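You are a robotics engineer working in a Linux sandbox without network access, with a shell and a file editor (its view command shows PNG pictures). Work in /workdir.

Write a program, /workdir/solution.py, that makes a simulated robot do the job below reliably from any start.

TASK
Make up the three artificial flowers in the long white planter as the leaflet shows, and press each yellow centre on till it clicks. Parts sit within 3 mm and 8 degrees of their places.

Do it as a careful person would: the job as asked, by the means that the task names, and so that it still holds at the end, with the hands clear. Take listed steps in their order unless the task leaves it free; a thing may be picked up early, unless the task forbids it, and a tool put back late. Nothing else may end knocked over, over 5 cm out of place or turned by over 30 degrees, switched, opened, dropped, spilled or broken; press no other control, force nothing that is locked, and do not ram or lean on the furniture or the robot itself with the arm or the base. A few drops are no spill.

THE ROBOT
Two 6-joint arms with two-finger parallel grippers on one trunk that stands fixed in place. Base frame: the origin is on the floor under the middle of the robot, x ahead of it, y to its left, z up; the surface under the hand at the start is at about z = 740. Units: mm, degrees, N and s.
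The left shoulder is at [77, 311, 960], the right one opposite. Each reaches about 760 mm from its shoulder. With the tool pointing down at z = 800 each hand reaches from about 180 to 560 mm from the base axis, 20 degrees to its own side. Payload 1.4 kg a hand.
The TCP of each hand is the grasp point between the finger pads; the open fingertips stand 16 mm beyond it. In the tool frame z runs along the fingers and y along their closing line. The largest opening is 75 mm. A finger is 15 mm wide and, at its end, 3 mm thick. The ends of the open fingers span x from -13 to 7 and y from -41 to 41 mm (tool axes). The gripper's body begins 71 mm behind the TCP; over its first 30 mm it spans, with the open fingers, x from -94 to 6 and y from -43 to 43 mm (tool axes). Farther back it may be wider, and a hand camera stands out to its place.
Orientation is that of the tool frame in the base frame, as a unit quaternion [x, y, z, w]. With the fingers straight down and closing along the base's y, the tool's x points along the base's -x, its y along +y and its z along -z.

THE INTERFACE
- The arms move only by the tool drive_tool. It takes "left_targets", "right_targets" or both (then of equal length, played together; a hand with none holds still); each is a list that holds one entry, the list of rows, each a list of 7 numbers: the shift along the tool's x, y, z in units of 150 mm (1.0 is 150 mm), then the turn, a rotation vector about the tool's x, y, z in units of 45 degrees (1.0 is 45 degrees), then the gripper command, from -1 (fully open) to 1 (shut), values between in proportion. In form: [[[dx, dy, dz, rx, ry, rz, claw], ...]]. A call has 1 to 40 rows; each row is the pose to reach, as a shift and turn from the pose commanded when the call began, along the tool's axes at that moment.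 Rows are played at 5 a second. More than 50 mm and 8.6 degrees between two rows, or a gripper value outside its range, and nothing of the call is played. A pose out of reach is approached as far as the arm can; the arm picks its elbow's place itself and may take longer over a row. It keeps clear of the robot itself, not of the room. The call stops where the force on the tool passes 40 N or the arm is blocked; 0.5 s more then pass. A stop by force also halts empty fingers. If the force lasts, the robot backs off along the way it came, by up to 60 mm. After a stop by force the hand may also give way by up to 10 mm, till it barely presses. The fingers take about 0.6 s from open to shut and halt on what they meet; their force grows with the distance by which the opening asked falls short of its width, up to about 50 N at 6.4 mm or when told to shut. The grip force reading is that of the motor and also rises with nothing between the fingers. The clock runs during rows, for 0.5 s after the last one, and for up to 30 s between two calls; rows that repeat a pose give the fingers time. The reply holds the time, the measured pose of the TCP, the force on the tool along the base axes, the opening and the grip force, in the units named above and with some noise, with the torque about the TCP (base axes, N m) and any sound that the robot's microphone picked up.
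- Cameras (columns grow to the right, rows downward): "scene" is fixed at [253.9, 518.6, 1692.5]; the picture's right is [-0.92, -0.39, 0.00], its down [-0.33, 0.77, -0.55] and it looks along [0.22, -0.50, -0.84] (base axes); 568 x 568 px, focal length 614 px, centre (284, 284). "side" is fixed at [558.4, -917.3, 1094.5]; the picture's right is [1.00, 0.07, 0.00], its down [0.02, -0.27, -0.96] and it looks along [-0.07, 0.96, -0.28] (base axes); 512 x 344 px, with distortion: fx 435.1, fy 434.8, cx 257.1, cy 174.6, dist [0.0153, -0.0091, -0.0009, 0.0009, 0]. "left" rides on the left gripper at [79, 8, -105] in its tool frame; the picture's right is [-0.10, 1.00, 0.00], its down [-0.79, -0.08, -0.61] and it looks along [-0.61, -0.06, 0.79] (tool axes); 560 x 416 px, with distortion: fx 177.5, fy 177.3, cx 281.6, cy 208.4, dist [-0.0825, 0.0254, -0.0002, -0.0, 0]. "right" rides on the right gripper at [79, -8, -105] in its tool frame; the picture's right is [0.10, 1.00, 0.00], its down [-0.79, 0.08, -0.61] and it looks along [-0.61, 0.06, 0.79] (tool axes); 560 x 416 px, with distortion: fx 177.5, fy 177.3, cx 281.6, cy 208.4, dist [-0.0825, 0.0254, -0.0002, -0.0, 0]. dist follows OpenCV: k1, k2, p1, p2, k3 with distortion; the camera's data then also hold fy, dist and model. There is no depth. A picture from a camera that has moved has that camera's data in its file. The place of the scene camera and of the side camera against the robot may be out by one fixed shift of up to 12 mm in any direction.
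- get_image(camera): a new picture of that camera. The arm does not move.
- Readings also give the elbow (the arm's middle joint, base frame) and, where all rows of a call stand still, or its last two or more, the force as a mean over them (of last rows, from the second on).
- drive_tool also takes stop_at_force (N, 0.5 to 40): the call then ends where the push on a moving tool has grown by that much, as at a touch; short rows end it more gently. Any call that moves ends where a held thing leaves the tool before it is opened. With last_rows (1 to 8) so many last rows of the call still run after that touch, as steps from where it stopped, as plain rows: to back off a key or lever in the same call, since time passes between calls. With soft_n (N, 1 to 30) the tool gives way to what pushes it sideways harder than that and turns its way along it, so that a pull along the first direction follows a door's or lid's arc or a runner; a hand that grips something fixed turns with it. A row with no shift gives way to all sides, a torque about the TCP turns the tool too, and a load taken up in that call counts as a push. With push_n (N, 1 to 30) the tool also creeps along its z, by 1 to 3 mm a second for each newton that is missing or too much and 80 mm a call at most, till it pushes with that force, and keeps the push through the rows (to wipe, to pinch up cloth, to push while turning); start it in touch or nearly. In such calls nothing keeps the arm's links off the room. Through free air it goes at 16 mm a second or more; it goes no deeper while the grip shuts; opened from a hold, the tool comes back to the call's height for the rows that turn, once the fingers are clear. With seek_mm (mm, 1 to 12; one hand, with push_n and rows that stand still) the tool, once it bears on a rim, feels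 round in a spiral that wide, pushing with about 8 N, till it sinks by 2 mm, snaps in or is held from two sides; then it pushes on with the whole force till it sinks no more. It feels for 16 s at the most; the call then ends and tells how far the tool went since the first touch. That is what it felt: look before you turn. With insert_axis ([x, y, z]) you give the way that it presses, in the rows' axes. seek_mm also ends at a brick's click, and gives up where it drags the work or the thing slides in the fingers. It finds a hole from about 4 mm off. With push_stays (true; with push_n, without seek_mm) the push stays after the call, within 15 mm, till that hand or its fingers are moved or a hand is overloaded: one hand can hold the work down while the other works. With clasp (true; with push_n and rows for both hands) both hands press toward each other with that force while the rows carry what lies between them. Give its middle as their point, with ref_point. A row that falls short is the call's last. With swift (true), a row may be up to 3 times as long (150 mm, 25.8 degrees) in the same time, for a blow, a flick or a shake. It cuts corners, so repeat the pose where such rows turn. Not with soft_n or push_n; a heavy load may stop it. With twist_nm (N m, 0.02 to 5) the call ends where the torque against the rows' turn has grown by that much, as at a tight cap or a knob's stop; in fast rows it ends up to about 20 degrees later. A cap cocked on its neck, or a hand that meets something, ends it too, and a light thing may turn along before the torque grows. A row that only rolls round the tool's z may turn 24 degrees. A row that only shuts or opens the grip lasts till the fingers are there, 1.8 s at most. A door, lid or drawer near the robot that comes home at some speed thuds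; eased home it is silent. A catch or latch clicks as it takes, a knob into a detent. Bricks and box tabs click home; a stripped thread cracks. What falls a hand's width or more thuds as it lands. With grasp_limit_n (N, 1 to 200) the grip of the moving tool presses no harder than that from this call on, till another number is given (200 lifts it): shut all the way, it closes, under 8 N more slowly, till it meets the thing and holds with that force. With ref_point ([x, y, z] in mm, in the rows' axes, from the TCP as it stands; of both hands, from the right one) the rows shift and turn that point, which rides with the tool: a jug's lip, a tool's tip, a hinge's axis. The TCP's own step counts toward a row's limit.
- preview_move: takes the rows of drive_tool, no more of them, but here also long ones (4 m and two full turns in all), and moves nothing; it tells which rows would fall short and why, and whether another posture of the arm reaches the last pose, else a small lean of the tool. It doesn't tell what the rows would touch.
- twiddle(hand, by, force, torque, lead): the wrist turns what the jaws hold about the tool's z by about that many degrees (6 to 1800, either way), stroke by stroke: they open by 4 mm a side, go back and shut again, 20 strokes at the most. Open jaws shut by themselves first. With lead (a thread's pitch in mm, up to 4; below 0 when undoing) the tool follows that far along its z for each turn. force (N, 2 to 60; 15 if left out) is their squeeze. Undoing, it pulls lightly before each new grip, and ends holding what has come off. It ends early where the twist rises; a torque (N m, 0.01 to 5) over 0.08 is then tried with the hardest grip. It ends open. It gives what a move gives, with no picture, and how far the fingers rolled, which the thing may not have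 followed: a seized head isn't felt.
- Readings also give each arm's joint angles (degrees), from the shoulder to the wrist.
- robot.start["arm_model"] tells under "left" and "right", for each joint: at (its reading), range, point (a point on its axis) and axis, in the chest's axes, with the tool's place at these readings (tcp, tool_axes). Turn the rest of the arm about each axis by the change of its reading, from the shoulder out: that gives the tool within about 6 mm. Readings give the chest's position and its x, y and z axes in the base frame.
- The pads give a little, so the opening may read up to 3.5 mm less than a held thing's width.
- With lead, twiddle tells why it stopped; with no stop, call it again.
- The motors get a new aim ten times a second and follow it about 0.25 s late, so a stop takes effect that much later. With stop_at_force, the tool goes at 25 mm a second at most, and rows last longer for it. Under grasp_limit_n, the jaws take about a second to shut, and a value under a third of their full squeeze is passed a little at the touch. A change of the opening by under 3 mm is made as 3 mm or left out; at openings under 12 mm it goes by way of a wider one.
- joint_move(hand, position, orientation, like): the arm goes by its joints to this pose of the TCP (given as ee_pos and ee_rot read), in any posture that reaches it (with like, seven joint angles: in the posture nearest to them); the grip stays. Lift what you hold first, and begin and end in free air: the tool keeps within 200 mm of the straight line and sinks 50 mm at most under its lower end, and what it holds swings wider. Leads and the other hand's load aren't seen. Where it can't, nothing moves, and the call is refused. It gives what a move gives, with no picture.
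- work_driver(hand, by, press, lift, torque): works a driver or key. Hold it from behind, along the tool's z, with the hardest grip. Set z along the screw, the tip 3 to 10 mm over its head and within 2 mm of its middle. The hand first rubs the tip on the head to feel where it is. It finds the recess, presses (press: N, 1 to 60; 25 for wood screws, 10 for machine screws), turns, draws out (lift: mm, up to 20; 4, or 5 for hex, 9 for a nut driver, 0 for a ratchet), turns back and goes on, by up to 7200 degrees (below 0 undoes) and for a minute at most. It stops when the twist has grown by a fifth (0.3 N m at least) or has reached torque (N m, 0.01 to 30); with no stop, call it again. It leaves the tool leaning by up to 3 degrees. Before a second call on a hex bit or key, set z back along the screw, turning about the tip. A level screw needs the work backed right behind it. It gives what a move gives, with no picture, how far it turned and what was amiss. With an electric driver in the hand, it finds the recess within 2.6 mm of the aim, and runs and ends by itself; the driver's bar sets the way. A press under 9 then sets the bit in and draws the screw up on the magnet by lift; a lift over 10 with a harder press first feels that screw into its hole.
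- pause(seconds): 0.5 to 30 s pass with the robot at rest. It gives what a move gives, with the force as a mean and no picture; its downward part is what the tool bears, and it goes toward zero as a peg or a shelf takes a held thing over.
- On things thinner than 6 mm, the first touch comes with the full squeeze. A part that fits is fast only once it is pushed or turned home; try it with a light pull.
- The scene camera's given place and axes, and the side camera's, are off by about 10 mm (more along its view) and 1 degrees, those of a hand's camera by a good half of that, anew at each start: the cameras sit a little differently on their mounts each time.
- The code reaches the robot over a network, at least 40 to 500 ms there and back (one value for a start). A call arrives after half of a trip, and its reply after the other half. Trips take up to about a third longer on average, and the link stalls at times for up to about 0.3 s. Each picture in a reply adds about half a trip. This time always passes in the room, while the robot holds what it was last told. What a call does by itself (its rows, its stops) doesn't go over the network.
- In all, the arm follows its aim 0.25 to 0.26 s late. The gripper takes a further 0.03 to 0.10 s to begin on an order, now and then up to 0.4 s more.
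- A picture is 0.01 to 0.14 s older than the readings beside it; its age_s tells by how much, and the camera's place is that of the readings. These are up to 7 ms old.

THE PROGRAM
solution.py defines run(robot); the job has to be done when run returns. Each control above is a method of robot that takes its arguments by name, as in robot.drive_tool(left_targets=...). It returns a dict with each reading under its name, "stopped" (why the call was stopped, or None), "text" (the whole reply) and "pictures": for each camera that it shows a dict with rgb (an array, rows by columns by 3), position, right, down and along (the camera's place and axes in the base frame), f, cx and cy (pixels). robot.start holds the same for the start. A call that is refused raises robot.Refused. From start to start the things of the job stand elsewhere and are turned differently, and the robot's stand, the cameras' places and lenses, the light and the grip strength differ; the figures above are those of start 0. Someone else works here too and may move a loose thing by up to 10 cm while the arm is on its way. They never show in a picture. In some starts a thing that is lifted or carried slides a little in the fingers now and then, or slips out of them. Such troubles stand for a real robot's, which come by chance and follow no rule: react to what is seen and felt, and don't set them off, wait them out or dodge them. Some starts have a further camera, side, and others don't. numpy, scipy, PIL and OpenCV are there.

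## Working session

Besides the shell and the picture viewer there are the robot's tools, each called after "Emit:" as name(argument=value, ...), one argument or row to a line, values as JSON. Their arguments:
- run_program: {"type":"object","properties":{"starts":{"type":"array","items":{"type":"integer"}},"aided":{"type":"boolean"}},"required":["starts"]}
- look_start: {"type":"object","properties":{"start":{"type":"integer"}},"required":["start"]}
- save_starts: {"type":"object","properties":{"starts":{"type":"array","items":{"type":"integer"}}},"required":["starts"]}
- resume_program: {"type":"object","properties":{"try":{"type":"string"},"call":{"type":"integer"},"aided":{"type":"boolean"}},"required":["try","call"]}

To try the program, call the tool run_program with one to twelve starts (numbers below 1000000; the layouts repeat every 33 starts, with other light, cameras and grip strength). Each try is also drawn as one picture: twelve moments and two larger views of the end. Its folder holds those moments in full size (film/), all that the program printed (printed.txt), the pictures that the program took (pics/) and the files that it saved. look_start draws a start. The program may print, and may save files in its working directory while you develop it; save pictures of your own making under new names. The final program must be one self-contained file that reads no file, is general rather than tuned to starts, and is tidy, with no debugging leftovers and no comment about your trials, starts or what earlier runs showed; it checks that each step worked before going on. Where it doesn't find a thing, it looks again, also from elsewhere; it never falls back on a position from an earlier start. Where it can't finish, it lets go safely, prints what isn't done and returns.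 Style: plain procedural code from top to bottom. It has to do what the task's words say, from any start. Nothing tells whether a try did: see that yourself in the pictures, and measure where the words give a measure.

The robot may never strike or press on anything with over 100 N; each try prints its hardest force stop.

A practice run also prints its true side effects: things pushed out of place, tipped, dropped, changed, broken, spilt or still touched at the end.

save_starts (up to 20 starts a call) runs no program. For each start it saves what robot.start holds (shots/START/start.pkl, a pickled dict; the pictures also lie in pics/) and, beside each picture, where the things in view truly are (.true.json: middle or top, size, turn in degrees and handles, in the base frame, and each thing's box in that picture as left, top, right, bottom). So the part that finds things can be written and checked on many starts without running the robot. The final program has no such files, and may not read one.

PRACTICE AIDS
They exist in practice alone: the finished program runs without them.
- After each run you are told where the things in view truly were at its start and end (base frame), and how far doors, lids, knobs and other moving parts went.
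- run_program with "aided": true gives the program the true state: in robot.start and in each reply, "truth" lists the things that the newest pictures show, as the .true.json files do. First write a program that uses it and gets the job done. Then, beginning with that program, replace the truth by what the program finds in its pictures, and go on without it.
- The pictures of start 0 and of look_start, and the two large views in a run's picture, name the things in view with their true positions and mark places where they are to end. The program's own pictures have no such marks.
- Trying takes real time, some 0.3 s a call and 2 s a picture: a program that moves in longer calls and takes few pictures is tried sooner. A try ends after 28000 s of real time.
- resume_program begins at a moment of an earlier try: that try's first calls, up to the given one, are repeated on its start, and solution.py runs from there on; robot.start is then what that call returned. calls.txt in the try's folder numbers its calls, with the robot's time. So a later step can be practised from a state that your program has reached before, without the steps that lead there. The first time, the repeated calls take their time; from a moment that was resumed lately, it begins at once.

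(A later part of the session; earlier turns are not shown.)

```bash
cd /workdir && cat src/h_steps.py
```

```text
# ---------------------------------------------------------------- looking and aligning

def spot(arm, kind, point):
    return placed(arm["state"][POSE[kind]], point)


def yaw_of(arm, kind):
    return arm["state"][POSE[kind]][2]


def on_stem(arm, k, height):
    """The point at that height on the stem in hole k, if it stands upright."""
    return spot(arm, "planter", [SPACING * (1 - k), 0, FOAM_Z - SUNK[k] + height])


def prepare(arm):
    """Finds the colour cast of a hand's camera and its true place on the hand."""
    side = arm["side"]
    anchor(arm, solve(arm, [340, side * 300, 990], attitude(0, 10), arm["q"])[0])
    for x, y, heading in ((310, 140, -35), (290, 120, -60), (270, 200, -45), (300, 100, -20)):
        glide(arm, (np.array([x, side * y, 900.0]), attitude(side * heading, 0)))
        view = photo(arm)
        if "white" not in arm:
            arm["white"] = np.median(view["rgb"][100:180, 240:320].reshape(-1, 3), 0)
            balance(view, arm["white"])
        if fit_mount(arm, view):
            return
    raise Unfinished(f"the {arm['hand']} camera doesn't see its fingertips")


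def survey(arm, *kinds):
    """Finds things from high above, from one place after another."""
    for x, y, heading in ((400, 280, -10), (370, 220, -25), (360, 340, 10), (400, 180, 0)):
        travel(arm, (np.array([x, arm["side"] * y, 990.0]), attitude(arm["side"] * heading, 20)))
        view = photo(arm)
        kinds = [kind for kind in kinds if not locate(arm, view, kind)]
        if not kinds:
            return
    raise Unfinished(f"the {kinds[0]} isn't to be seen")


def study(arm, kind, pose_for):
    """Finds a thing from the pose that pose_for tells, and does so again if it wasn't where expected."""
    for _ in range(5):
        before = arm["state"][POSE[kind]].copy()
        travel(arm, pose_for())
        if not locate(arm, photo(arm), kind):
            survey(arm, kind)
        elif np.linalg.norm((arm["state"][POSE[kind]] - before) * [1, 1, 2]) < 20:
            return
    raise Unfinished(f"the {kind} isn't to be seen from close by")


def stand_back(arm):
    """Takes a hand away from the planter, to above its own board."""
    travel(arm, (np.array([430, arm["side"] * 290, CRUISE_Z]), attitude(0, 45)))


def watch_from_above(helper, k):
    """Puts the right hand's camera where it sees the whole of stem k from a little above."""
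    def pose(distance=225, z=990, heading=122, pitch=42):
        yaw = yaw_of(helper, "planter")
        return eye_at(helper, np.r_[(on_stem(helper, k, 0) - distance * along(yaw + 148))[:2], z], yaw + heading, pitch)

    helper["claw"] = 0.9
    study(helper, "planter", pose)
    glide(helper, pose(190, 960, 109, 58))


def watch_from_below(helper, k):
    """Puts the left hand's camera where it looks up at the tip of stem k, past the leaves."""
    def pose(distance=190, drop=-60, turned=10, pitch=45):
        tip, way = on_stem(helper, k, STEM), yaw_of(helper, "planter") + 60
        way = max(way, radial(helper, tip - 170 * along(way) + [0, 65, 0]) - 48)
        return eye_at(helper, tip - distance * along(way) - drop * UP, way - turned, pitch)

    helper["claw"] = 0.9
    study(helper, "planter", pose)
    glide(helper, pose(170, 0, 30, 80), pose(170, 65, 30, 90))


def both_views(arm, helper):
    """Pictures of both hands' cameras, in the working arm's frame."""
    planter = POSE["planter"]
    return [photo(arm), carried(photo(helper), helper["state"][planter], arm["state"][planter])]


def sight_stem(arm, helper, held):
    """The held stem's foot, the turn that sets it upright and its hole; None if they aren't seen."""
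    views, hole = both_views(arm, helper), on_stem(arm, held["k"], SUNK[held["k"]])
    tcp, axes = views[0]["tcp"], views[0]["tool"]
    foot, up = tcp + axes @ held["point"], axes @ held["up"]
    stems, scores = zip(*[find_stem(view, foot, up, [(6, 69)], 14) for view in views])
    holes = [find_hole(view, hole) for view in views]
    if min(scores) < 0.35 or any(seen is None for seen in holes):
        return None
    bead = find_bead(views[1], plumb(views, stems, foot[2] + 55), plumb(views, stems, foot[2] + 92))
    low, high = plumb(views, stems, bead - 9), plumb(views, stems, bead + 9)
    up = unit(high - low)
    foot = on_line((low, high), find_bead(views[0], low, high)) - BEAD * up
    held["point"], held["up"] = (foot - tcp) @ axes, up @ axes
    aim = np.r_[cross(views, holes), hole[2]] - 0.3 * along(radial(arm, hole))
    return foot, np.degrees(np.cross(up, UP)), aim


def sight_part(arm, helper, held):
    """The held part's lower end, the turn that it needs and its mark on the stem; None if they aren't seen."""
    part, k, views = held["part"], held["k"], both_views(arm, helper)
    tcp, axes = views[0]["tcp"], views[0]["tool"]
    point, spans = tcp + axes @ held["point"], [(int(SUNK[k]) + 6, 70), (85 if part is COLLAR else 102, 121)]
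    bare = [part is not CENTRE and held["mark"] > NECK, (part is COLLAR or part is LARGE) and held["mark"] > NECK]
    stems, scores = zip(*[find_stem(view, on_stem(arm, k, rise), UP, spans + [(131, 148)] * pin, 14)
                          for view, pin, rise in zip(views, bare, (3, held["rise"]))])
    if "petals" in part:
        bore, matches = find_bore(views[1], point + (held["rise"] - 5) * UP, part["petals"])
        points, seen = [point, bore], matches > 0.5
    else:
        shape = (13.0, 3.5, leafy) if part is COLLAR else (12.0, 5.0, golden)
        points, matches = zip(*[find_stub(view, point, slack, *shape) for view, slack in zip(views, (1.6, 10))])
        seen = min(matches) > 0.4
    neck, clear = (0, 1) if "neck" in held else find_neck(views[1], stems[1], part is SMALL)
    held["log"] = dict(views=views, stems=stems, points=points, scores=scores, neck=neck + held["rise"], clear=clear, match=matches)
    if not seen or min(scores) < 0.3 or clear < 0.2:
        return None
    held["rise"], held["neck"] = held["rise"] + neck, True
    place, neck = cross(views, points), on_line(stems[1], stems[1][0][2] + NECK + neck)
    top = plumb(views, stems, neck[2])[:2]
    if part is CENTRE:
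        neck[2] += max(0.5, 27 * (views[1]["at"][2] - neck[2]) / np.linalg.norm(top - views[1]["at"][:2]) - 6.5)
    gap = height_at(views[1], points[1], place) - height_at(views[1], neck, top) - (held["mark"] - NECK)
    marks = [on_line(stem, end[2] - gap) for stem, end in zip(stems, points)]
    point = np.r_[place, points[0][2]]
    held["point"] = (point - tcp) @ axes * [1, 0, 1]
    return point, turn_of(held["axes"] @ axes.T), np.r_[cross(views, marks), point[2] - gap]


def align(arm, sight, gap, tolerance, aside):
    """Brings a held part to where a dip of the shoulder sets it on its target; returns the gap left, or None."""
    asked, lost = np.zeros(6), 0
    for count in range(20):
        seen = sight()
        if seen is None:
            lost, asked = lost + 1, np.zeros(6)
            if lost == 4:
                return None
            dip(arm, -6)
            continue
        point, twist, target = seen
        lever = levers(arm, point)
        fall, nod = lever[:, 1] / -lever[2, 1], forward(arm, arm["q"])[3][:, 1] / -lever[2, 1]
        height = point[2] - target[2]
        miss = (target + aside - point - fall * height)[:2]
        step = np.r_[0, 0, 0, np.linalg.solve((lever[:2] + np.outer(fall[:2], lever[2]))[:, 3:5], miss), 0]
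        askew = np.linalg.norm(twist - nod * height)
        for side, sign in enumerate((1, -1)):
            arm["kick"][side] += (asked * sign > 0) * np.clip(0.7 * sign * (step - 0.15 * asked), -0.12, 0.11)
        arm["kick"], asked = np.clip(arm["kick"], -0.5, 0.5), np.zeros(6)
        if np.linalg.norm(miss) < tolerance * (1 + 0.1 * max(count - 4, 0)) and askew < 5 and height > 1.5:
            return height
        if np.linalg.norm(miss) > 6 or askew > 4.5 or abs(height - gap) > 16:
            tcp, axes = tool_of(arm)
            spin = turn(twist - nod * gap)
            goal = target + aside - fall * gap + spin @ (tcp - point)
            glide(arm, (goal + 8 * UP, spin @ axes), (goal, spin @ axes), speed=40, free=False)
            continue
        excess = height + lever[2] @ step - gap
        if not -4.5 < excess < 7:
            dip(arm, excess)
        asked = step * (np.abs(step) * np.linalg.norm(lever[:2], axis=0) > 0.5 * tolerance)
        nudge(arm, asked)
    return None


def thread(arm, sight, gap, tolerance, depth, enough):
    """Sets a held part on its target and dips it by depth; returns how far it is in, or None."""
    ahead = along(radial(arm, corner(arm)))
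    for forth, left in ((0, 0), (0, 0), (0, 1), (0, -1), (-1, 0), (1, 0), (0, 2), (0, -2)):
        aside = 1.3 * tolerance * (forth * ahead + left * np.cross(UP, ahead))
        height = align(arm, sight, gap, tolerance, aside)
        if height is None:
            return None
        before = corner(arm)[2]
        dip(arm, height + depth)
        sunk = before - corner(arm)[2] - height
        if sunk > enough:
            return sunk
        dip(arm, -gap - max(sunk, 0))
    return None


# ---------------------------------------------------------------- the steps

def holds(arm, width):
    return abs(arm["width"] - width) < 2.2


def plant_stem(arm, helper, k):
    def hold():
        return spot(arm, "stem board", [60, SPACING * (k - 1), 848])

    def before(point, back, up):
        heading = radial(arm, point)
        return point - back * along(heading) + up * UP, attitude(heading, 55)

    def pose():
        hole = on_stem(helper, k, SUNK[k])
        way = radial(arm, hole) + 80
        return eye_at(helper, hole - 240 * along(way) + 170 * UP, way - 40, 45)

    arm["claw"], helper["claw"] = 0.0, 0.9
    study(arm, "stem board", lambda: before(hold(), 150, 30))
    glide(arm, before(hold(), 50, 0), before(hold(), 0, 0), speed=90)
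    set_claw(arm, 0, grasp_limit_n=200)
    tcp, axes = tool_of(arm)
    held = {"k": k, "point": (744 - tcp[2]) * UP @ axes, "up": UP @ axes}
    lift(arm, 25)
    study(arm, "planter", lambda: before(on_stem(arm, k, SUNK[k]), 50, 135))
    study(helper, "planter", pose)
    hole = on_stem(arm, k, SUNK[k])
    glide(arm, before(hole, 0, 130), before(hole, 0, 119), speed=70)
    sunk = thread(arm, lambda: sight_stem(arm, helper, held), 9, 0.35, 12, 4)
    if sunk is None:
        raise Unfinished("a stem doesn't go into its hole")
    lift(arm, sunk + 3 - SUNK[k], 30)
    set_claw(arm, 25)
    tcp, axes = tool_of(arm)
    back = along(radial(arm, tcp))
    glide(arm, (tcp - 50 * back + 10 * UP, axes), (tcp - 90 * back + 80 * UP, axes), speed=120, free=False)


def fetch(arm, part, peg, turned):
    """Takes a part from its peg, the hand's heading being the board's plus turned; returns that hand's attitude."""
    def pose(back, up):
        heading = yaw_of(arm, part["board"]) + turned
        point = spot(arm, part["board"], [part["x"], SPACING * peg, part["grip"]])
        return tips_at(point + (1 - back) * along(heading) + up * UP, heading, part["pitch"])

    anchor(arm, led(arm, arm["q"], 0))
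    for _ in range(3):
        arm["claw"] = 1 - part["opening"] / 37.5
        study(arm, part["board"], lambda: pose(70, 70))
        glide(arm, pose(0, 55), pose(0, 32), speed=90)
        locate(arm, photo(arm), part["board"])
        glide(arm, pose(0, 18), pose(0, 0), speed=40)
        axes = tool_of(arm)[1]
        set_claw(arm, 0, grasp_limit_n=part["squeeze"])
        play(arm, [arm["command"]] * 3)
        if holds(arm, part["width"]):
            lift(arm, 25)
            return axes
        set_claw(arm, part["opening"])
        lift(arm, 30)
    raise Unfinished(f"a {part['name']} can't be taken from its peg")


def bring(arm, part, k, heading):
    """Carries a held part to above the tip of stem k."""
    def pose(back, up, raised=2.5):
        way = yaw_of(arm, "planter") + heading
        point = on_stem(arm, k, STEM + part["stub"] + up) - back * along(way)
        return tips_at(point, way, part["pitch"] + raised)

    study(arm, "planter", lambda: pose(60, 55))
    glide(arm, pose(0, 30), pose(0, 16), speed=70)
    axes = pose(0, 0, 0)[1]
    return {"part": part, "k": k, "mark": STEM, "axes": axes, "point": CORNER - part["stub"] * UP @ axes,
            "rise": 9.0 if "petals" in part else 4.0}


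def let_go(arm, part, k):
    """Opens the fingers a little and takes them straight up off stem k, then back."""
    set_claw(arm, part["width"] + 9)
    lift(arm, 25)
    tcp, axes = tool_of(arm)
    back = along(bearing(axes[:, 2]))
    glide(arm, (tcp - 25 * back + 25 * UP, axes), (np.r_[(tcp - 80 * back)[:2], CRUISE_Z], axes))


def fit_collar(arm, helper, k):
    turned = (-22, 0, -18)[k]
    stand_back(arm)
    watch_from_above(helper, k)
    fetch(arm, COLLAR, k - 1, turned)
    held = bring(arm, COLLAR, k, LEAVES[k] + turned)
    held["mark"] = STEM - 13
    sunk = thread(arm, lambda: sight_part(arm, helper, held), 24, 0.8, 2, -6)
    if sunk is None:
        raise Unfinished("a leaf collar doesn't go on its pin")
    held["mark"] = NECK
    sunk = thread(arm, lambda: sight_part(arm, helper, held), 10, 0.45, 12, 5)
    if sunk is None:
        raise Unfinished("a leaf collar doesn't go down its stem")
    lift(arm, sunk - 50, 30)
    let_go(arm, COLLAR, k)


def fit_ring(arm, helper, ring, k):
    stand_back(arm)
    watch_from_below(helper, k)
    peg, period = ring["pink"] * (-1, 1, 0)[k], 360 / ring["petals"]
    best = radial(arm, spot(arm, "ring board", [ring["x"], SPACING * peg, 0])) - yaw_of(arm, "ring board")
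    fetch(arm, ring, peg, best + wrap(90 + ring["heading"] - best, period))
    rolled = 3.6 * max(WIDEST - arm["width"], 0) if ring is LARGE else 0
    held = bring(arm, ring, k, ring["heading"] - rolled)
    sunk = thread(arm, lambda: sight_part(arm, helper, held), 13, 0.45, min(ring["onto"], 13), 5)
    if sunk is None:
        raise Unfinished(f"a {ring['name']} doesn't go on its pin")
    if ring["onto"] - sunk > 3:
        dip(arm, ring["onto"] - sunk)
    let_go(arm, ring, k)


def press_home(arm):
    """Presses straight down in short pushes of growing force till the click is heard."""
    for force in (15, 18, 21, 24, 26):
        play(arm, [push(arm, 4)] + [push(arm, 8)] * 3)
        reply = play(arm, [push(arm, force)] * 2 + [push(arm, 5)] * 2, swift=True)
        if "heard" in reply:
            break
    play(arm, [push(arm, 2), push(arm, 0)])
    play(arm, [push(arm, 0)])
    return any(sound in reply.get("heard", "") for sound in ("snap", "click"))


def fit_centre(arm, helper, k):
    stand_back(arm)
    watch_from_above(helper, k)
    fetch(arm, CENTRE, k - 1, 0)
    held = bring(arm, CENTRE, k, radial(arm, on_stem(arm, k, 0)) - yaw_of(arm, "planter"))
    if thread(arm, lambda: sight_part(arm, helper, held), 10, 0.35, 10, 3.5) is None:
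        raise Unfinished("a centre doesn't go on its pin")
    if not press_home(arm):
        raise Unfinished("a centre doesn't click")
    let_go(arm, CENTRE, k)
```

```bash
cd /workdir && cat src/b_see.py src/d_move.py src/e_look.py src/f_glide.py
```

```text
def balance(view, white):
    """Takes the camera's colour cast out and adds how green, wooden and so on each pixel is."""
    for key in ("rgb", "soft"):
        view[key] = view[key] * (white.mean() / white).astype(np.float32)
    r, g, b = np.moveaxis(view["soft"], -1, 0)
    warm = (r - b) / (r + 8)
    view["green"] = ramp((g - np.maximum(r, b)) / (g + 8), 0.05, 0.16)
    view["pink"] = ramp((r - g) / (r + 8), 0.3, 0.42) * ramp((b - g) / (r + 8), 0.0, 0.08)
    view["wood"] = (ramp(warm, 0.12, 0.22) * ramp((r - g) / (r + 8), 0.03, 0.1) * ramp(r, 35, 55)
                    * ramp((g - b) / (g + 8), 0.03, 0.1) * ramp((g - b) / (g + 8), 0.62, 0.52))


def golden(colour):
    """How much a colour is like the yellow of the centres."""
    r, g, b = np.moveaxis(colour, -1, 0)
    return ramp((g - b) / (g + 8), 0.35, 0.6) * ramp((r - g) / (r + 8), -0.05, 0.03)


def outline(kind, pose, eye):
    """Points round a thing's coloured face as seen from eye, with their outward directions."""
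    thing = THINGS[kind]
    eye = turn([0, 0, -pose[2]]) @ (eye - [pose[0], pose[1], 0.0])
    sides = [(0, 1), (1, 1), (0, -1), (1, -1)]
    reach, level = [], []
    for axis, sign in sides:
        half, z = thing["half"][axis], thing["top"]
        if kind == "planter":
            rim = thing["rim"][axis]
            half = min(half, rim + (rim - sign * eye[axis]) * (RIM_Z - z) / max(eye[2] - RIM_Z, 5.0))
        elif sign * eye[axis] > half:
            z = TABLE_Z
        reach.append(half)
        level.append(z)
    points, outward = [], []
    for k, (axis, sign) in enumerate(sides):
        low, high = -reach[3 - axis] + 5, reach[1 - axis] - 5
        side = np.zeros((max(int((high - low) / 4), 2), 3))
        side[:, axis], side[:, 2] = sign * reach[k], level[k]
        side[:, 1 - axis] = np.linspace(low, high, len(side))
        points.append(side)
        outward.append(np.tile(sign * np.eye(3)[axis], (len(side), 1)))
    return np.vstack(points), np.vstack(outward)


def peak(values, allowed=True):
    """Index, with its fraction, and height of the highest allowed value in each row."""
    k = np.clip(np.where(allowed, values, -np.inf).argmax(1), 1, values.shape[1] - 2)
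    a, b, c = (values[np.arange(len(k)), k + d] for d in (-1, 0, 1))
    return k + np.clip(0.5 * (a - c) / np.minimum(a - 2 * b + c, -1e-6), -1, 1), b


def find_outline(view, kind, pose, reach):
    """Where the outline's points really are in the picture: (points, pixels, normals)."""
    points, outward = outline(kind, pose, view["at"])
    pixels = project(view, placed(pose, points))
    tangent = unit(project(view, placed(pose, points + np.cross(UP, outward))) - pixels + 1e-9)
    normal = np.c_[tangent[:, 1], -tangent[:, 0]]
    normal *= np.sign(((project(view, placed(pose, points + outward)) - pixels) * normal).sum(1))[:, None]
    steps = np.arange(-reach - 2, reach + 2.01, 0.5)
    line = pixels[:, None] + steps[:, None] * normal[:, None]
    colour = sample(view[THINGS[kind]["colour"]], line)
    blue = sample(view["soft"][..., 2], line)
    inside, outside = slice(0, -8), slice(8, None)
    fits = colour[:, inside] * (1 - colour[:, outside]) * ramp(blue[:, outside] / (blue[:, inside] + 5), 1.1, 1.4)
    rise = blue[:, 5:-3] - blue[:, 3:-5]
    if reach > 4:
        fits *= fits[:, ::-1].cumsum(1)[:, ::-1] < 9
    index, strength = peak(rise * (gaussian_filter1d(fits, 1.5, axis=1) if reach > 3 else fits.max(1)[:, None]))
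    found = pixels + (index * 0.5 - reach)[:, None] * normal
    good = (strength > 4) & (fits.max(1) > 0.4) & in_picture(view, found, 5) & (index > 0.5) & (index < 4 * reach - 0.5)
    return points[good], (found - 0.24 * normal)[good], normal[good], int(in_picture(view, pixels, 5).sum())


def search(view, kind):
    """Best match (x, y, yaw) of a thing's coloured face anywhere on the table, and its score."""
    thing, cell = THINGS[kind], 4.0
    xs, ys = np.arange(250, 860, cell), np.arange(*thing["side"], cell)
    grid = np.stack([*np.meshgrid(xs, ys, indexing="ij"), np.full((len(xs), len(ys)), thing["top"])], -1)
    pixels = project(view, grid)
    seen = in_picture(view, pixels)
    value = (sample(view[thing["colour"]], pixels) * seen).astype(np.float32)
    offsets = np.stack(np.meshgrid(*[np.arange(-44, 45) * cell] * 2, indexing="ij"), -1)
    best = (-1.0, None)
    for yaw in np.arange(-45, 46, 5.0) + thing["yaw"]:
        beyond = (np.abs(offsets @ turn([0, 0, yaw])[:2, :2]) - thing["half"]).max(-1)
        face, band = beyond < 0, (beyond > 4) & (beyond < 28)
        score = cv2.filter2D(value, -1, (face / face.sum() - band / band.sum()).astype(np.float32),
                             borderType=cv2.BORDER_CONSTANT)
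        i, j = np.unravel_index(score.argmax(), score.shape)
        if score[i, j] > best[0]:
            best = (score[i, j], np.array([xs[i], ys[j], yaw]))
    return best[1], best[0]


# ---------------------------------------------------------------- moving an arm

def read(arm, reply):
    """Takes an arm's readings from a reply."""
    hand = arm["hand"]
    axes = Rotation.from_quat(reply[hand + "_ee_rot"]).as_matrix()
    rough = np.array(reply[hand + "_joint angles"], float)[DRIVEN]
    arm["q"] = inverse(arm, np.array(reply[hand + "_ee_pos"], float), axes, rough)[0]
    arm["width"] = reply[hand + "_width"]
    arm["force"] = np.array(reply[hand + "_ft_force"], float)


def make_arm(robot, hand):
    model = robot.start["arm_model"][hand]
    arm = {"robot": robot, "hand": hand, "model": model, "side": 1 if hand == "left" else -1,
           "chest": np.array(robot.start["chest position"], float),
           "tool_axes": Rotation.from_matrix(np.array(model["tool_axes"]).T).as_matrix(),
           "limits": np.array([model["range"][i] for i in DRIVEN], float), "claw": -1.0,
           "lead": LEAD.copy(), "kick": np.zeros((2, 6))}
    read(arm, robot.start)
    arm["command"] = arm["q"].copy()
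    view, (tcp, axes) = make_view(robot.start["pictures"][hand]), forward(arm, arm["q"])[:2]
    arm["eye"] = (view["at"] - tcp) @ axes
    arm["eye_axes"] = Rotation.from_matrix(axes.T @ view["axes"]).as_matrix()
    arm["state"], arm["cov"], arm["found"] = np.zeros(len(SPREAD)), np.diag(SPREAD ** 2), set()
    return arm


def play(arm, commands, **options):
    """Sends joint commands as rows; steps that are too long for one row are split."""
    poses = [forward(arm, arm["command"])[:2]]
    steps, stride = [arm["command"]], 3 if options.get("swift") else 1
    for command in commands:
        at, axes = forward(arm, command)[:2]
        length = max(np.linalg.norm(at - poses[-1][0]) / 46, np.linalg.norm(turn_of(axes @ poses[-1][1].T)) / 8)
        count = int(length / stride) + 1
        for q in np.linspace(steps[-1], command, count + 1)[1:]:
            steps.append(q)
            poses.append(forward(arm, q)[:2])
    for first in range(0, len(steps) - 1, 40):
        origin, frame = poses[first]
        rows = [[*map(float, (at - origin) @ frame / 150), *map(float, turn_of(frame.T @ axes) / 45), arm["claw"]]
                for at, axes in poses[first + 1:first + 41]]
        reply = arm["robot"].drive_tool(**{arm["hand"] + "_targets": [rows]}, **options)
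        read(arm, reply)
        arm["command"] = steps[first + len(rows)]
        if reply["stopped"]:
            anchor(arm, arm["q"] - SAG)
            break
    return reply


def anchor(arm, q):
    """Sets the command anew, in absolute terms."""
    at, axes = forward(arm, q)[:2]
    reply = arm["robot"].joint_move(hand=arm["hand"], position=at.tolist(),
                                    orientation=Rotation.from_matrix(axes).as_quat().tolist(),
                                    like=np.insert(q, 2, 0.0).tolist())
    read(arm, reply)
    arm["command"] = np.array(q, float)
    return reply


# ---------------------------------------------------------------- knowing where things are

def tool_of(arm, q=None, state=None):
    """True position and axes of the tool at joint readings q."""
    q, state = arm["q"] if q is None else q, arm["state"] if state is None else state
    return forward(arm, q + state[OFFSET] + state[DRIFT])[:2]


def aimed(arm, view, state=None):
    """The view with the camera where the arm's state puts it."""
    state = arm["state"] if state is None else state
    tcp, axes = tool_of(arm, view["q"], state)
    return dict(view, tcp=tcp, tool=axes, at=tcp + axes @ (arm["eye"] + state[MOUNT]),
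                axes=axes @ turn(state[LEAN]) @ arm["eye_axes"])


def photo(arm):
    view = make_view(arm["robot"].get_image(camera=arm["hand"])["pictures"][arm["hand"]])
    axes = view["axes"] @ arm["eye_axes"].T
    view["q"] = inverse(arm, view["at"] - axes @ arm["eye"], axes, arm["q"])[0]
    if "white" in arm:
        balance(view, arm["white"])
    return aimed(arm, view)


def improve(prior, cov, state, misses, noise, outlier):
    """A few robust Gauss-Newton steps on an arm's state; returns it with its covariance."""
    known = np.linalg.inv(cov)
    for _ in range(3):
        miss = misses(state)
        jac = np.array([(misses(state + step) - miss) / 0.01 for step in 0.01 * np.eye(len(state))]).T
        weight = 1 / (1 + (miss / outlier) ** 2) / noise ** 2
        normal = known + jac.T @ (jac * weight[:, None])
        state = state - np.linalg.solve(normal, known @ (state - prior) + jac.T @ (weight * miss))
    return state, np.linalg.inv(normal)


def loosen(cov, part, spread):
    """The covariance with one part of the state taken as unknown again."""
    cov = cov.copy()
    cov[part, :], cov[:, part] = 0.0, 0.0
    cov[part, part] = np.diag(np.square(spread))
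    return cov


def fit_outline(arm, view, kind, prior, cov, reaches):
    """The arm's state fitted to a thing's outline, and the share of that outline that agrees."""
    state = prior
    for reach in reaches:
        points, found, normal, total = find_outline(aimed(arm, view, state), kind, state[POSE[kind]], reach)
        if len(points) < 25:
            return prior, cov, 0.0

        def misses(x):
            return ((project(aimed(arm, view, x), placed(x[POSE[kind]], points)) - found) * normal).sum(1)

        state, fitted = improve(prior, cov, state, misses, *[max(reach / 3, 0.7)] * 2)
    return state, fitted, (np.abs(misses(state)) < 0.9).sum() / total


def locate(arm, view, kind):
    """Finds a thing in a view, near its last place or else anywhere; tells whether it did."""
    prior, cov = arm["state"].copy(), loosen(arm["cov"], DRIFT, SPREAD[DRIFT])
    prior[DRIFT], part, share = 0.0, POSE[kind], 0.0
    if kind in arm["found"]:
        cov[part, part] += np.diag([4.0, 4.0, 1.0]) ** 2
        state, fitted, share = fit_outline(arm, view, kind, prior, cov, (12, 7, 4, 2))
    if share < 0.6:
        prior[part], score = search(aimed(arm, view, prior), kind)
        cov = loosen(cov, part, SPREAD[part])
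        prior[part] = fit_outline(arm, view, kind, prior, cov, (24, 16, 12))[0][part]
        prior[part.stop - 1] = THINGS[kind]["yaw"] + wrap(prior[part.stop - 1] - THINGS[kind]["yaw"], 90)
        again = fit_outline(arm, view, kind, prior, cov, (20, 12, 7, 4, 2))
        if score > 0.25 and again[2] > share + 0.05:
            state, fitted, share = again
    if share < THINGS[kind]["shows"]:
        return False
    arm["state"], arm["cov"] = state, fitted
    arm["found"].add(kind)
    arm["share"] = share
    return True


def find_fingertips(view):
    """Pixels of the two fingertips, which have to stand out against the bare table."""
    soft = view["soft"]
    grey = soft.mean(2)
    cx, cy = np.round(view["c"]).astype(int)
    body = np.median(grey[-50:-5, cx - 15:cx + 15])
    bright = np.percentile(grey[cy - 90:cy, cx - 90:cx + 90], 80)
    dark = (grey < body + 0.3 * (bright - body)) & (soft.max(2) - soft.min(2) < 0.3 * grey + 3)
    dark[:cy - 60], dark[:, :cx - 110], dark[:, cx + 110:] = False, False, False
    labels = cv2.connectedComponents(cv2.morphologyEx(dark.astype(np.uint8), cv2.MORPH_OPEN, np.ones((3, 3))))[1]
    hand = labels == np.bincount(labels[-50:-5, cx - 15:cx + 15].ravel(), minlength=2)[1:].argmax() + 1
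    ys, xs = np.nonzero(hand)
    tips = []
    for side in (xs < cx, xs >= cx):
        if not side.any():
            return None
        y = ys[side].min()
        x = int(xs[side][ys[side] <= y + 1].mean())
        rows, columns = np.arange(y + 2, y + 12), np.arange(x - 14, x + 15)
        patch = grey[rows][:, columns]
        weight = ramp(patch, np.percentile(patch, 75) * 0.8, np.percentile(patch, 75) * 0.55)
        middle = np.polyfit(rows, (weight * columns).sum(1) / (weight.sum(1) + 1e-6), 1)
        down = np.arange(y + 4, y - 7, -0.25)
        profile = sample(grey, np.c_[np.polyval(middle, down), down])
        half = (profile[0] + np.median(profile[-8:])) / 2
        k = max(np.argmax(profile > half), 1)
        row = np.interp(half, profile[k - 1:k + 1], down[k - 1:k + 1])
        tips.append([np.polyval(middle, row), row])
    return np.array(tips)


def fit_mount(arm, view):
    """Tells the camera's true place on the hand from the open fingertips."""
    found = find_fingertips(view)
    if found is None:
        return False
    tips = np.array([[5.0, side * (arm["width"] + 3.5) / 2, 16.0] for side in (-1, 1)])

    def misses(x):
        seen = aimed(arm, view, x)
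        return (project(seen, seen["tcp"] + tips @ seen["tool"].T) - found).ravel()

    state, cov = improve(arm["state"], arm["cov"], arm["state"], misses, 0.5, np.inf)
    if np.abs(misses(state)).max() > 1.5 or np.abs(state[MOUNT]).max() > 30:
        return False
    arm["state"], arm["cov"] = state, cov
    return True


# ---------------------------------------------------------------- moving against the joints' friction

def solve(arm, tcp, axes, q):
    """The joint readings at which the tool truly has a pose, and by how much they miss it."""
    offset = arm["state"][OFFSET] + arm["state"][DRIFT]
    q, miss = inverse(arm, np.asarray(tcp, float), axes, q + offset)
    return q - offset, miss


def led(arm, q, way):
    """The command that brings joints to q when they move up (way 1), down (-1) or rest (0)."""
    up, down = arm["lead"]
    return q + (up + down) / 2 + way * (up - down) / 2


def follow(arm, path, free=True, **options):
    """Takes the joints through a list of readings and lets them rest; in free air it learns their friction."""
    steps = np.diff([arm["q"], *path], axis=0)
    way = np.clip(steps / 0.02, -1, 1) * (np.abs(steps).sum(0) > 0.15)
    commands = list(led(arm, path, way))
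    reply = play(arm, commands + [commands[-1]] * 2 + [led(arm, path[-1], 0)], **options)
    if free and not reply["stopped"]:
        for side, sign in enumerate((1, -1)):
            sure = (way[-3:] * sign > 0.99).all(0) & (steps[-6:].sum(0) * sign > 1.0)
            arm["lead"][side] += 0.3 * sure * np.clip(path[-1] - arm["q"], -0.6, 0.6)
        arm["lead"] = np.clip(arm["lead"], LEAD - 0.6, LEAD + 0.6)
    return reply


def line(arm, poses, speed):
    """Joint readings, a row apart, along straight lines through poses (tcp, axes)."""
    (at, now), path = tool_of(arm), [arm["q"]]
    for k, (tcp, axes) in enumerate(poses):
        twist = turn_of(axes @ now.T)
        count = int(np.ceil(max(np.linalg.norm(tcp - at), 4 * np.linalg.norm(twist), 0.1) / (speed * 0.2)))
        shares = np.arange(1, count + 1) / count
        if k == len(poses) - 1 and speed > 60:
            shares = np.r_[shares[:-1], 1 - 0.45 / count, 1 - 0.12 / count, 1]
        for share in shares:
            path.append(solve(arm, at + share * (tcp - at), turn(share * twist) @ now, path[-1])[0])
        at, now = np.asarray(tcp, float), axes
    return np.array(path[1:])


def glide(arm, *poses, speed=160.0, **options):
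    return follow(arm, line(arm, poses, speed), **options)


def set_claw(arm, opening, **options):
    arm["claw"] = float(1 - opening / 37.5)
    return play(arm, [arm["command"]] * 2, **options)


def radial(arm, point):
    """The heading at which the wrist stays straight."""
    return bearing(np.asarray(point)[:2] - arm["model"]["point"][0][:2])


def levers(arm, point):
    """How far a point that rides with the tool goes for a degree of each joint."""
    tcp, _, shifts, turns = forward(arm, arm["q"] + arm["state"][OFFSET] + arm["state"][DRIFT])
    return shifts + np.radians(np.cross(turns.T, point - tcp)).T


def nudge(arm, step):
    """Moves joints by a fraction of a degree with one short pulse, which gets past their friction."""
    pulse = BAND + np.where(step > 0, *arm["kick"]) + 0.72 * np.sqrt(np.abs(step)) + 1.05 * np.abs(step)
    return play(arm, [led(arm, arm["q"], 0) + np.sign(step) * pulse, led(arm, arm["q"] + step, 0)])


def dip(arm, depth, speed=15.0):
    """Lowers the tool by the shoulder alone, so that the other joints stay as they are."""
    def command(angle, way):
        return np.where(SHOULDER, led(arm, angle, way), arm["command"])

    lever, way = -levers(arm, corner(arm))[2, 1], np.sign(depth)
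    angles = np.linspace(0, depth / lever, int(abs(depth) / speed / 0.2) + 2) + arm["q"][1]
    play(arm, [command(angle, way) for angle in (*angles, angles[-1])])
    short = (angles[-1] - arm["q"][1]) * way * lever
    if short > 2.5:
        play(arm, [command(angles[-1] + way * min(short, 7) / lever * share, way) for share in (0.5, 1, 1)])
    play(arm, [command(arm["q"][1], 0)])


def corner(arm):
    tcp, axes = tool_of(arm)
    return tcp + axes @ CORNER


def tips_at(point, heading, pitch):
    """The tool pose that has the fingertips' lowest corner at point."""
    axes = attitude(heading, pitch)
    return point - axes @ CORNER, axes


def eye_at(arm, point, heading, pitch):
    """The tool pose that has the hand's camera at point."""
    axes = attitude(heading, pitch)
    return point - axes @ (arm["eye"] + arm["state"][MOUNT]), axes


def lift(arm, height, speed=50.0):
    """Moves the tool straight up, or down, while it may be touching something."""
    tcp, axes = tool_of(arm)
    return glide(arm, (tcp + height * UP, axes), speed=speed, free=False)


def travel(arm, pose):
    """Goes to a pose, over the tops of the flowers unless it is close by."""
    here = tool_of(arm)
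    if np.linalg.norm((pose[0] - here[0])[:2]) < 40:
        return glide(arm, pose)
    high = [(np.r_[tcp[:2], CRUISE_Z], axes) for tcp, axes in (here, pose) if tcp[2] < CRUISE_Z - 5]
    return glide(arm, *high, pose)


def push(arm, force):
    """The command that makes the fingertips press straight down with that force where they are."""
    return led(arm, arm["q"], 0) - np.degrees(np.degrees(levers(arm, corner(arm))[2]) / 1000 * force / STIFFNESS)
```

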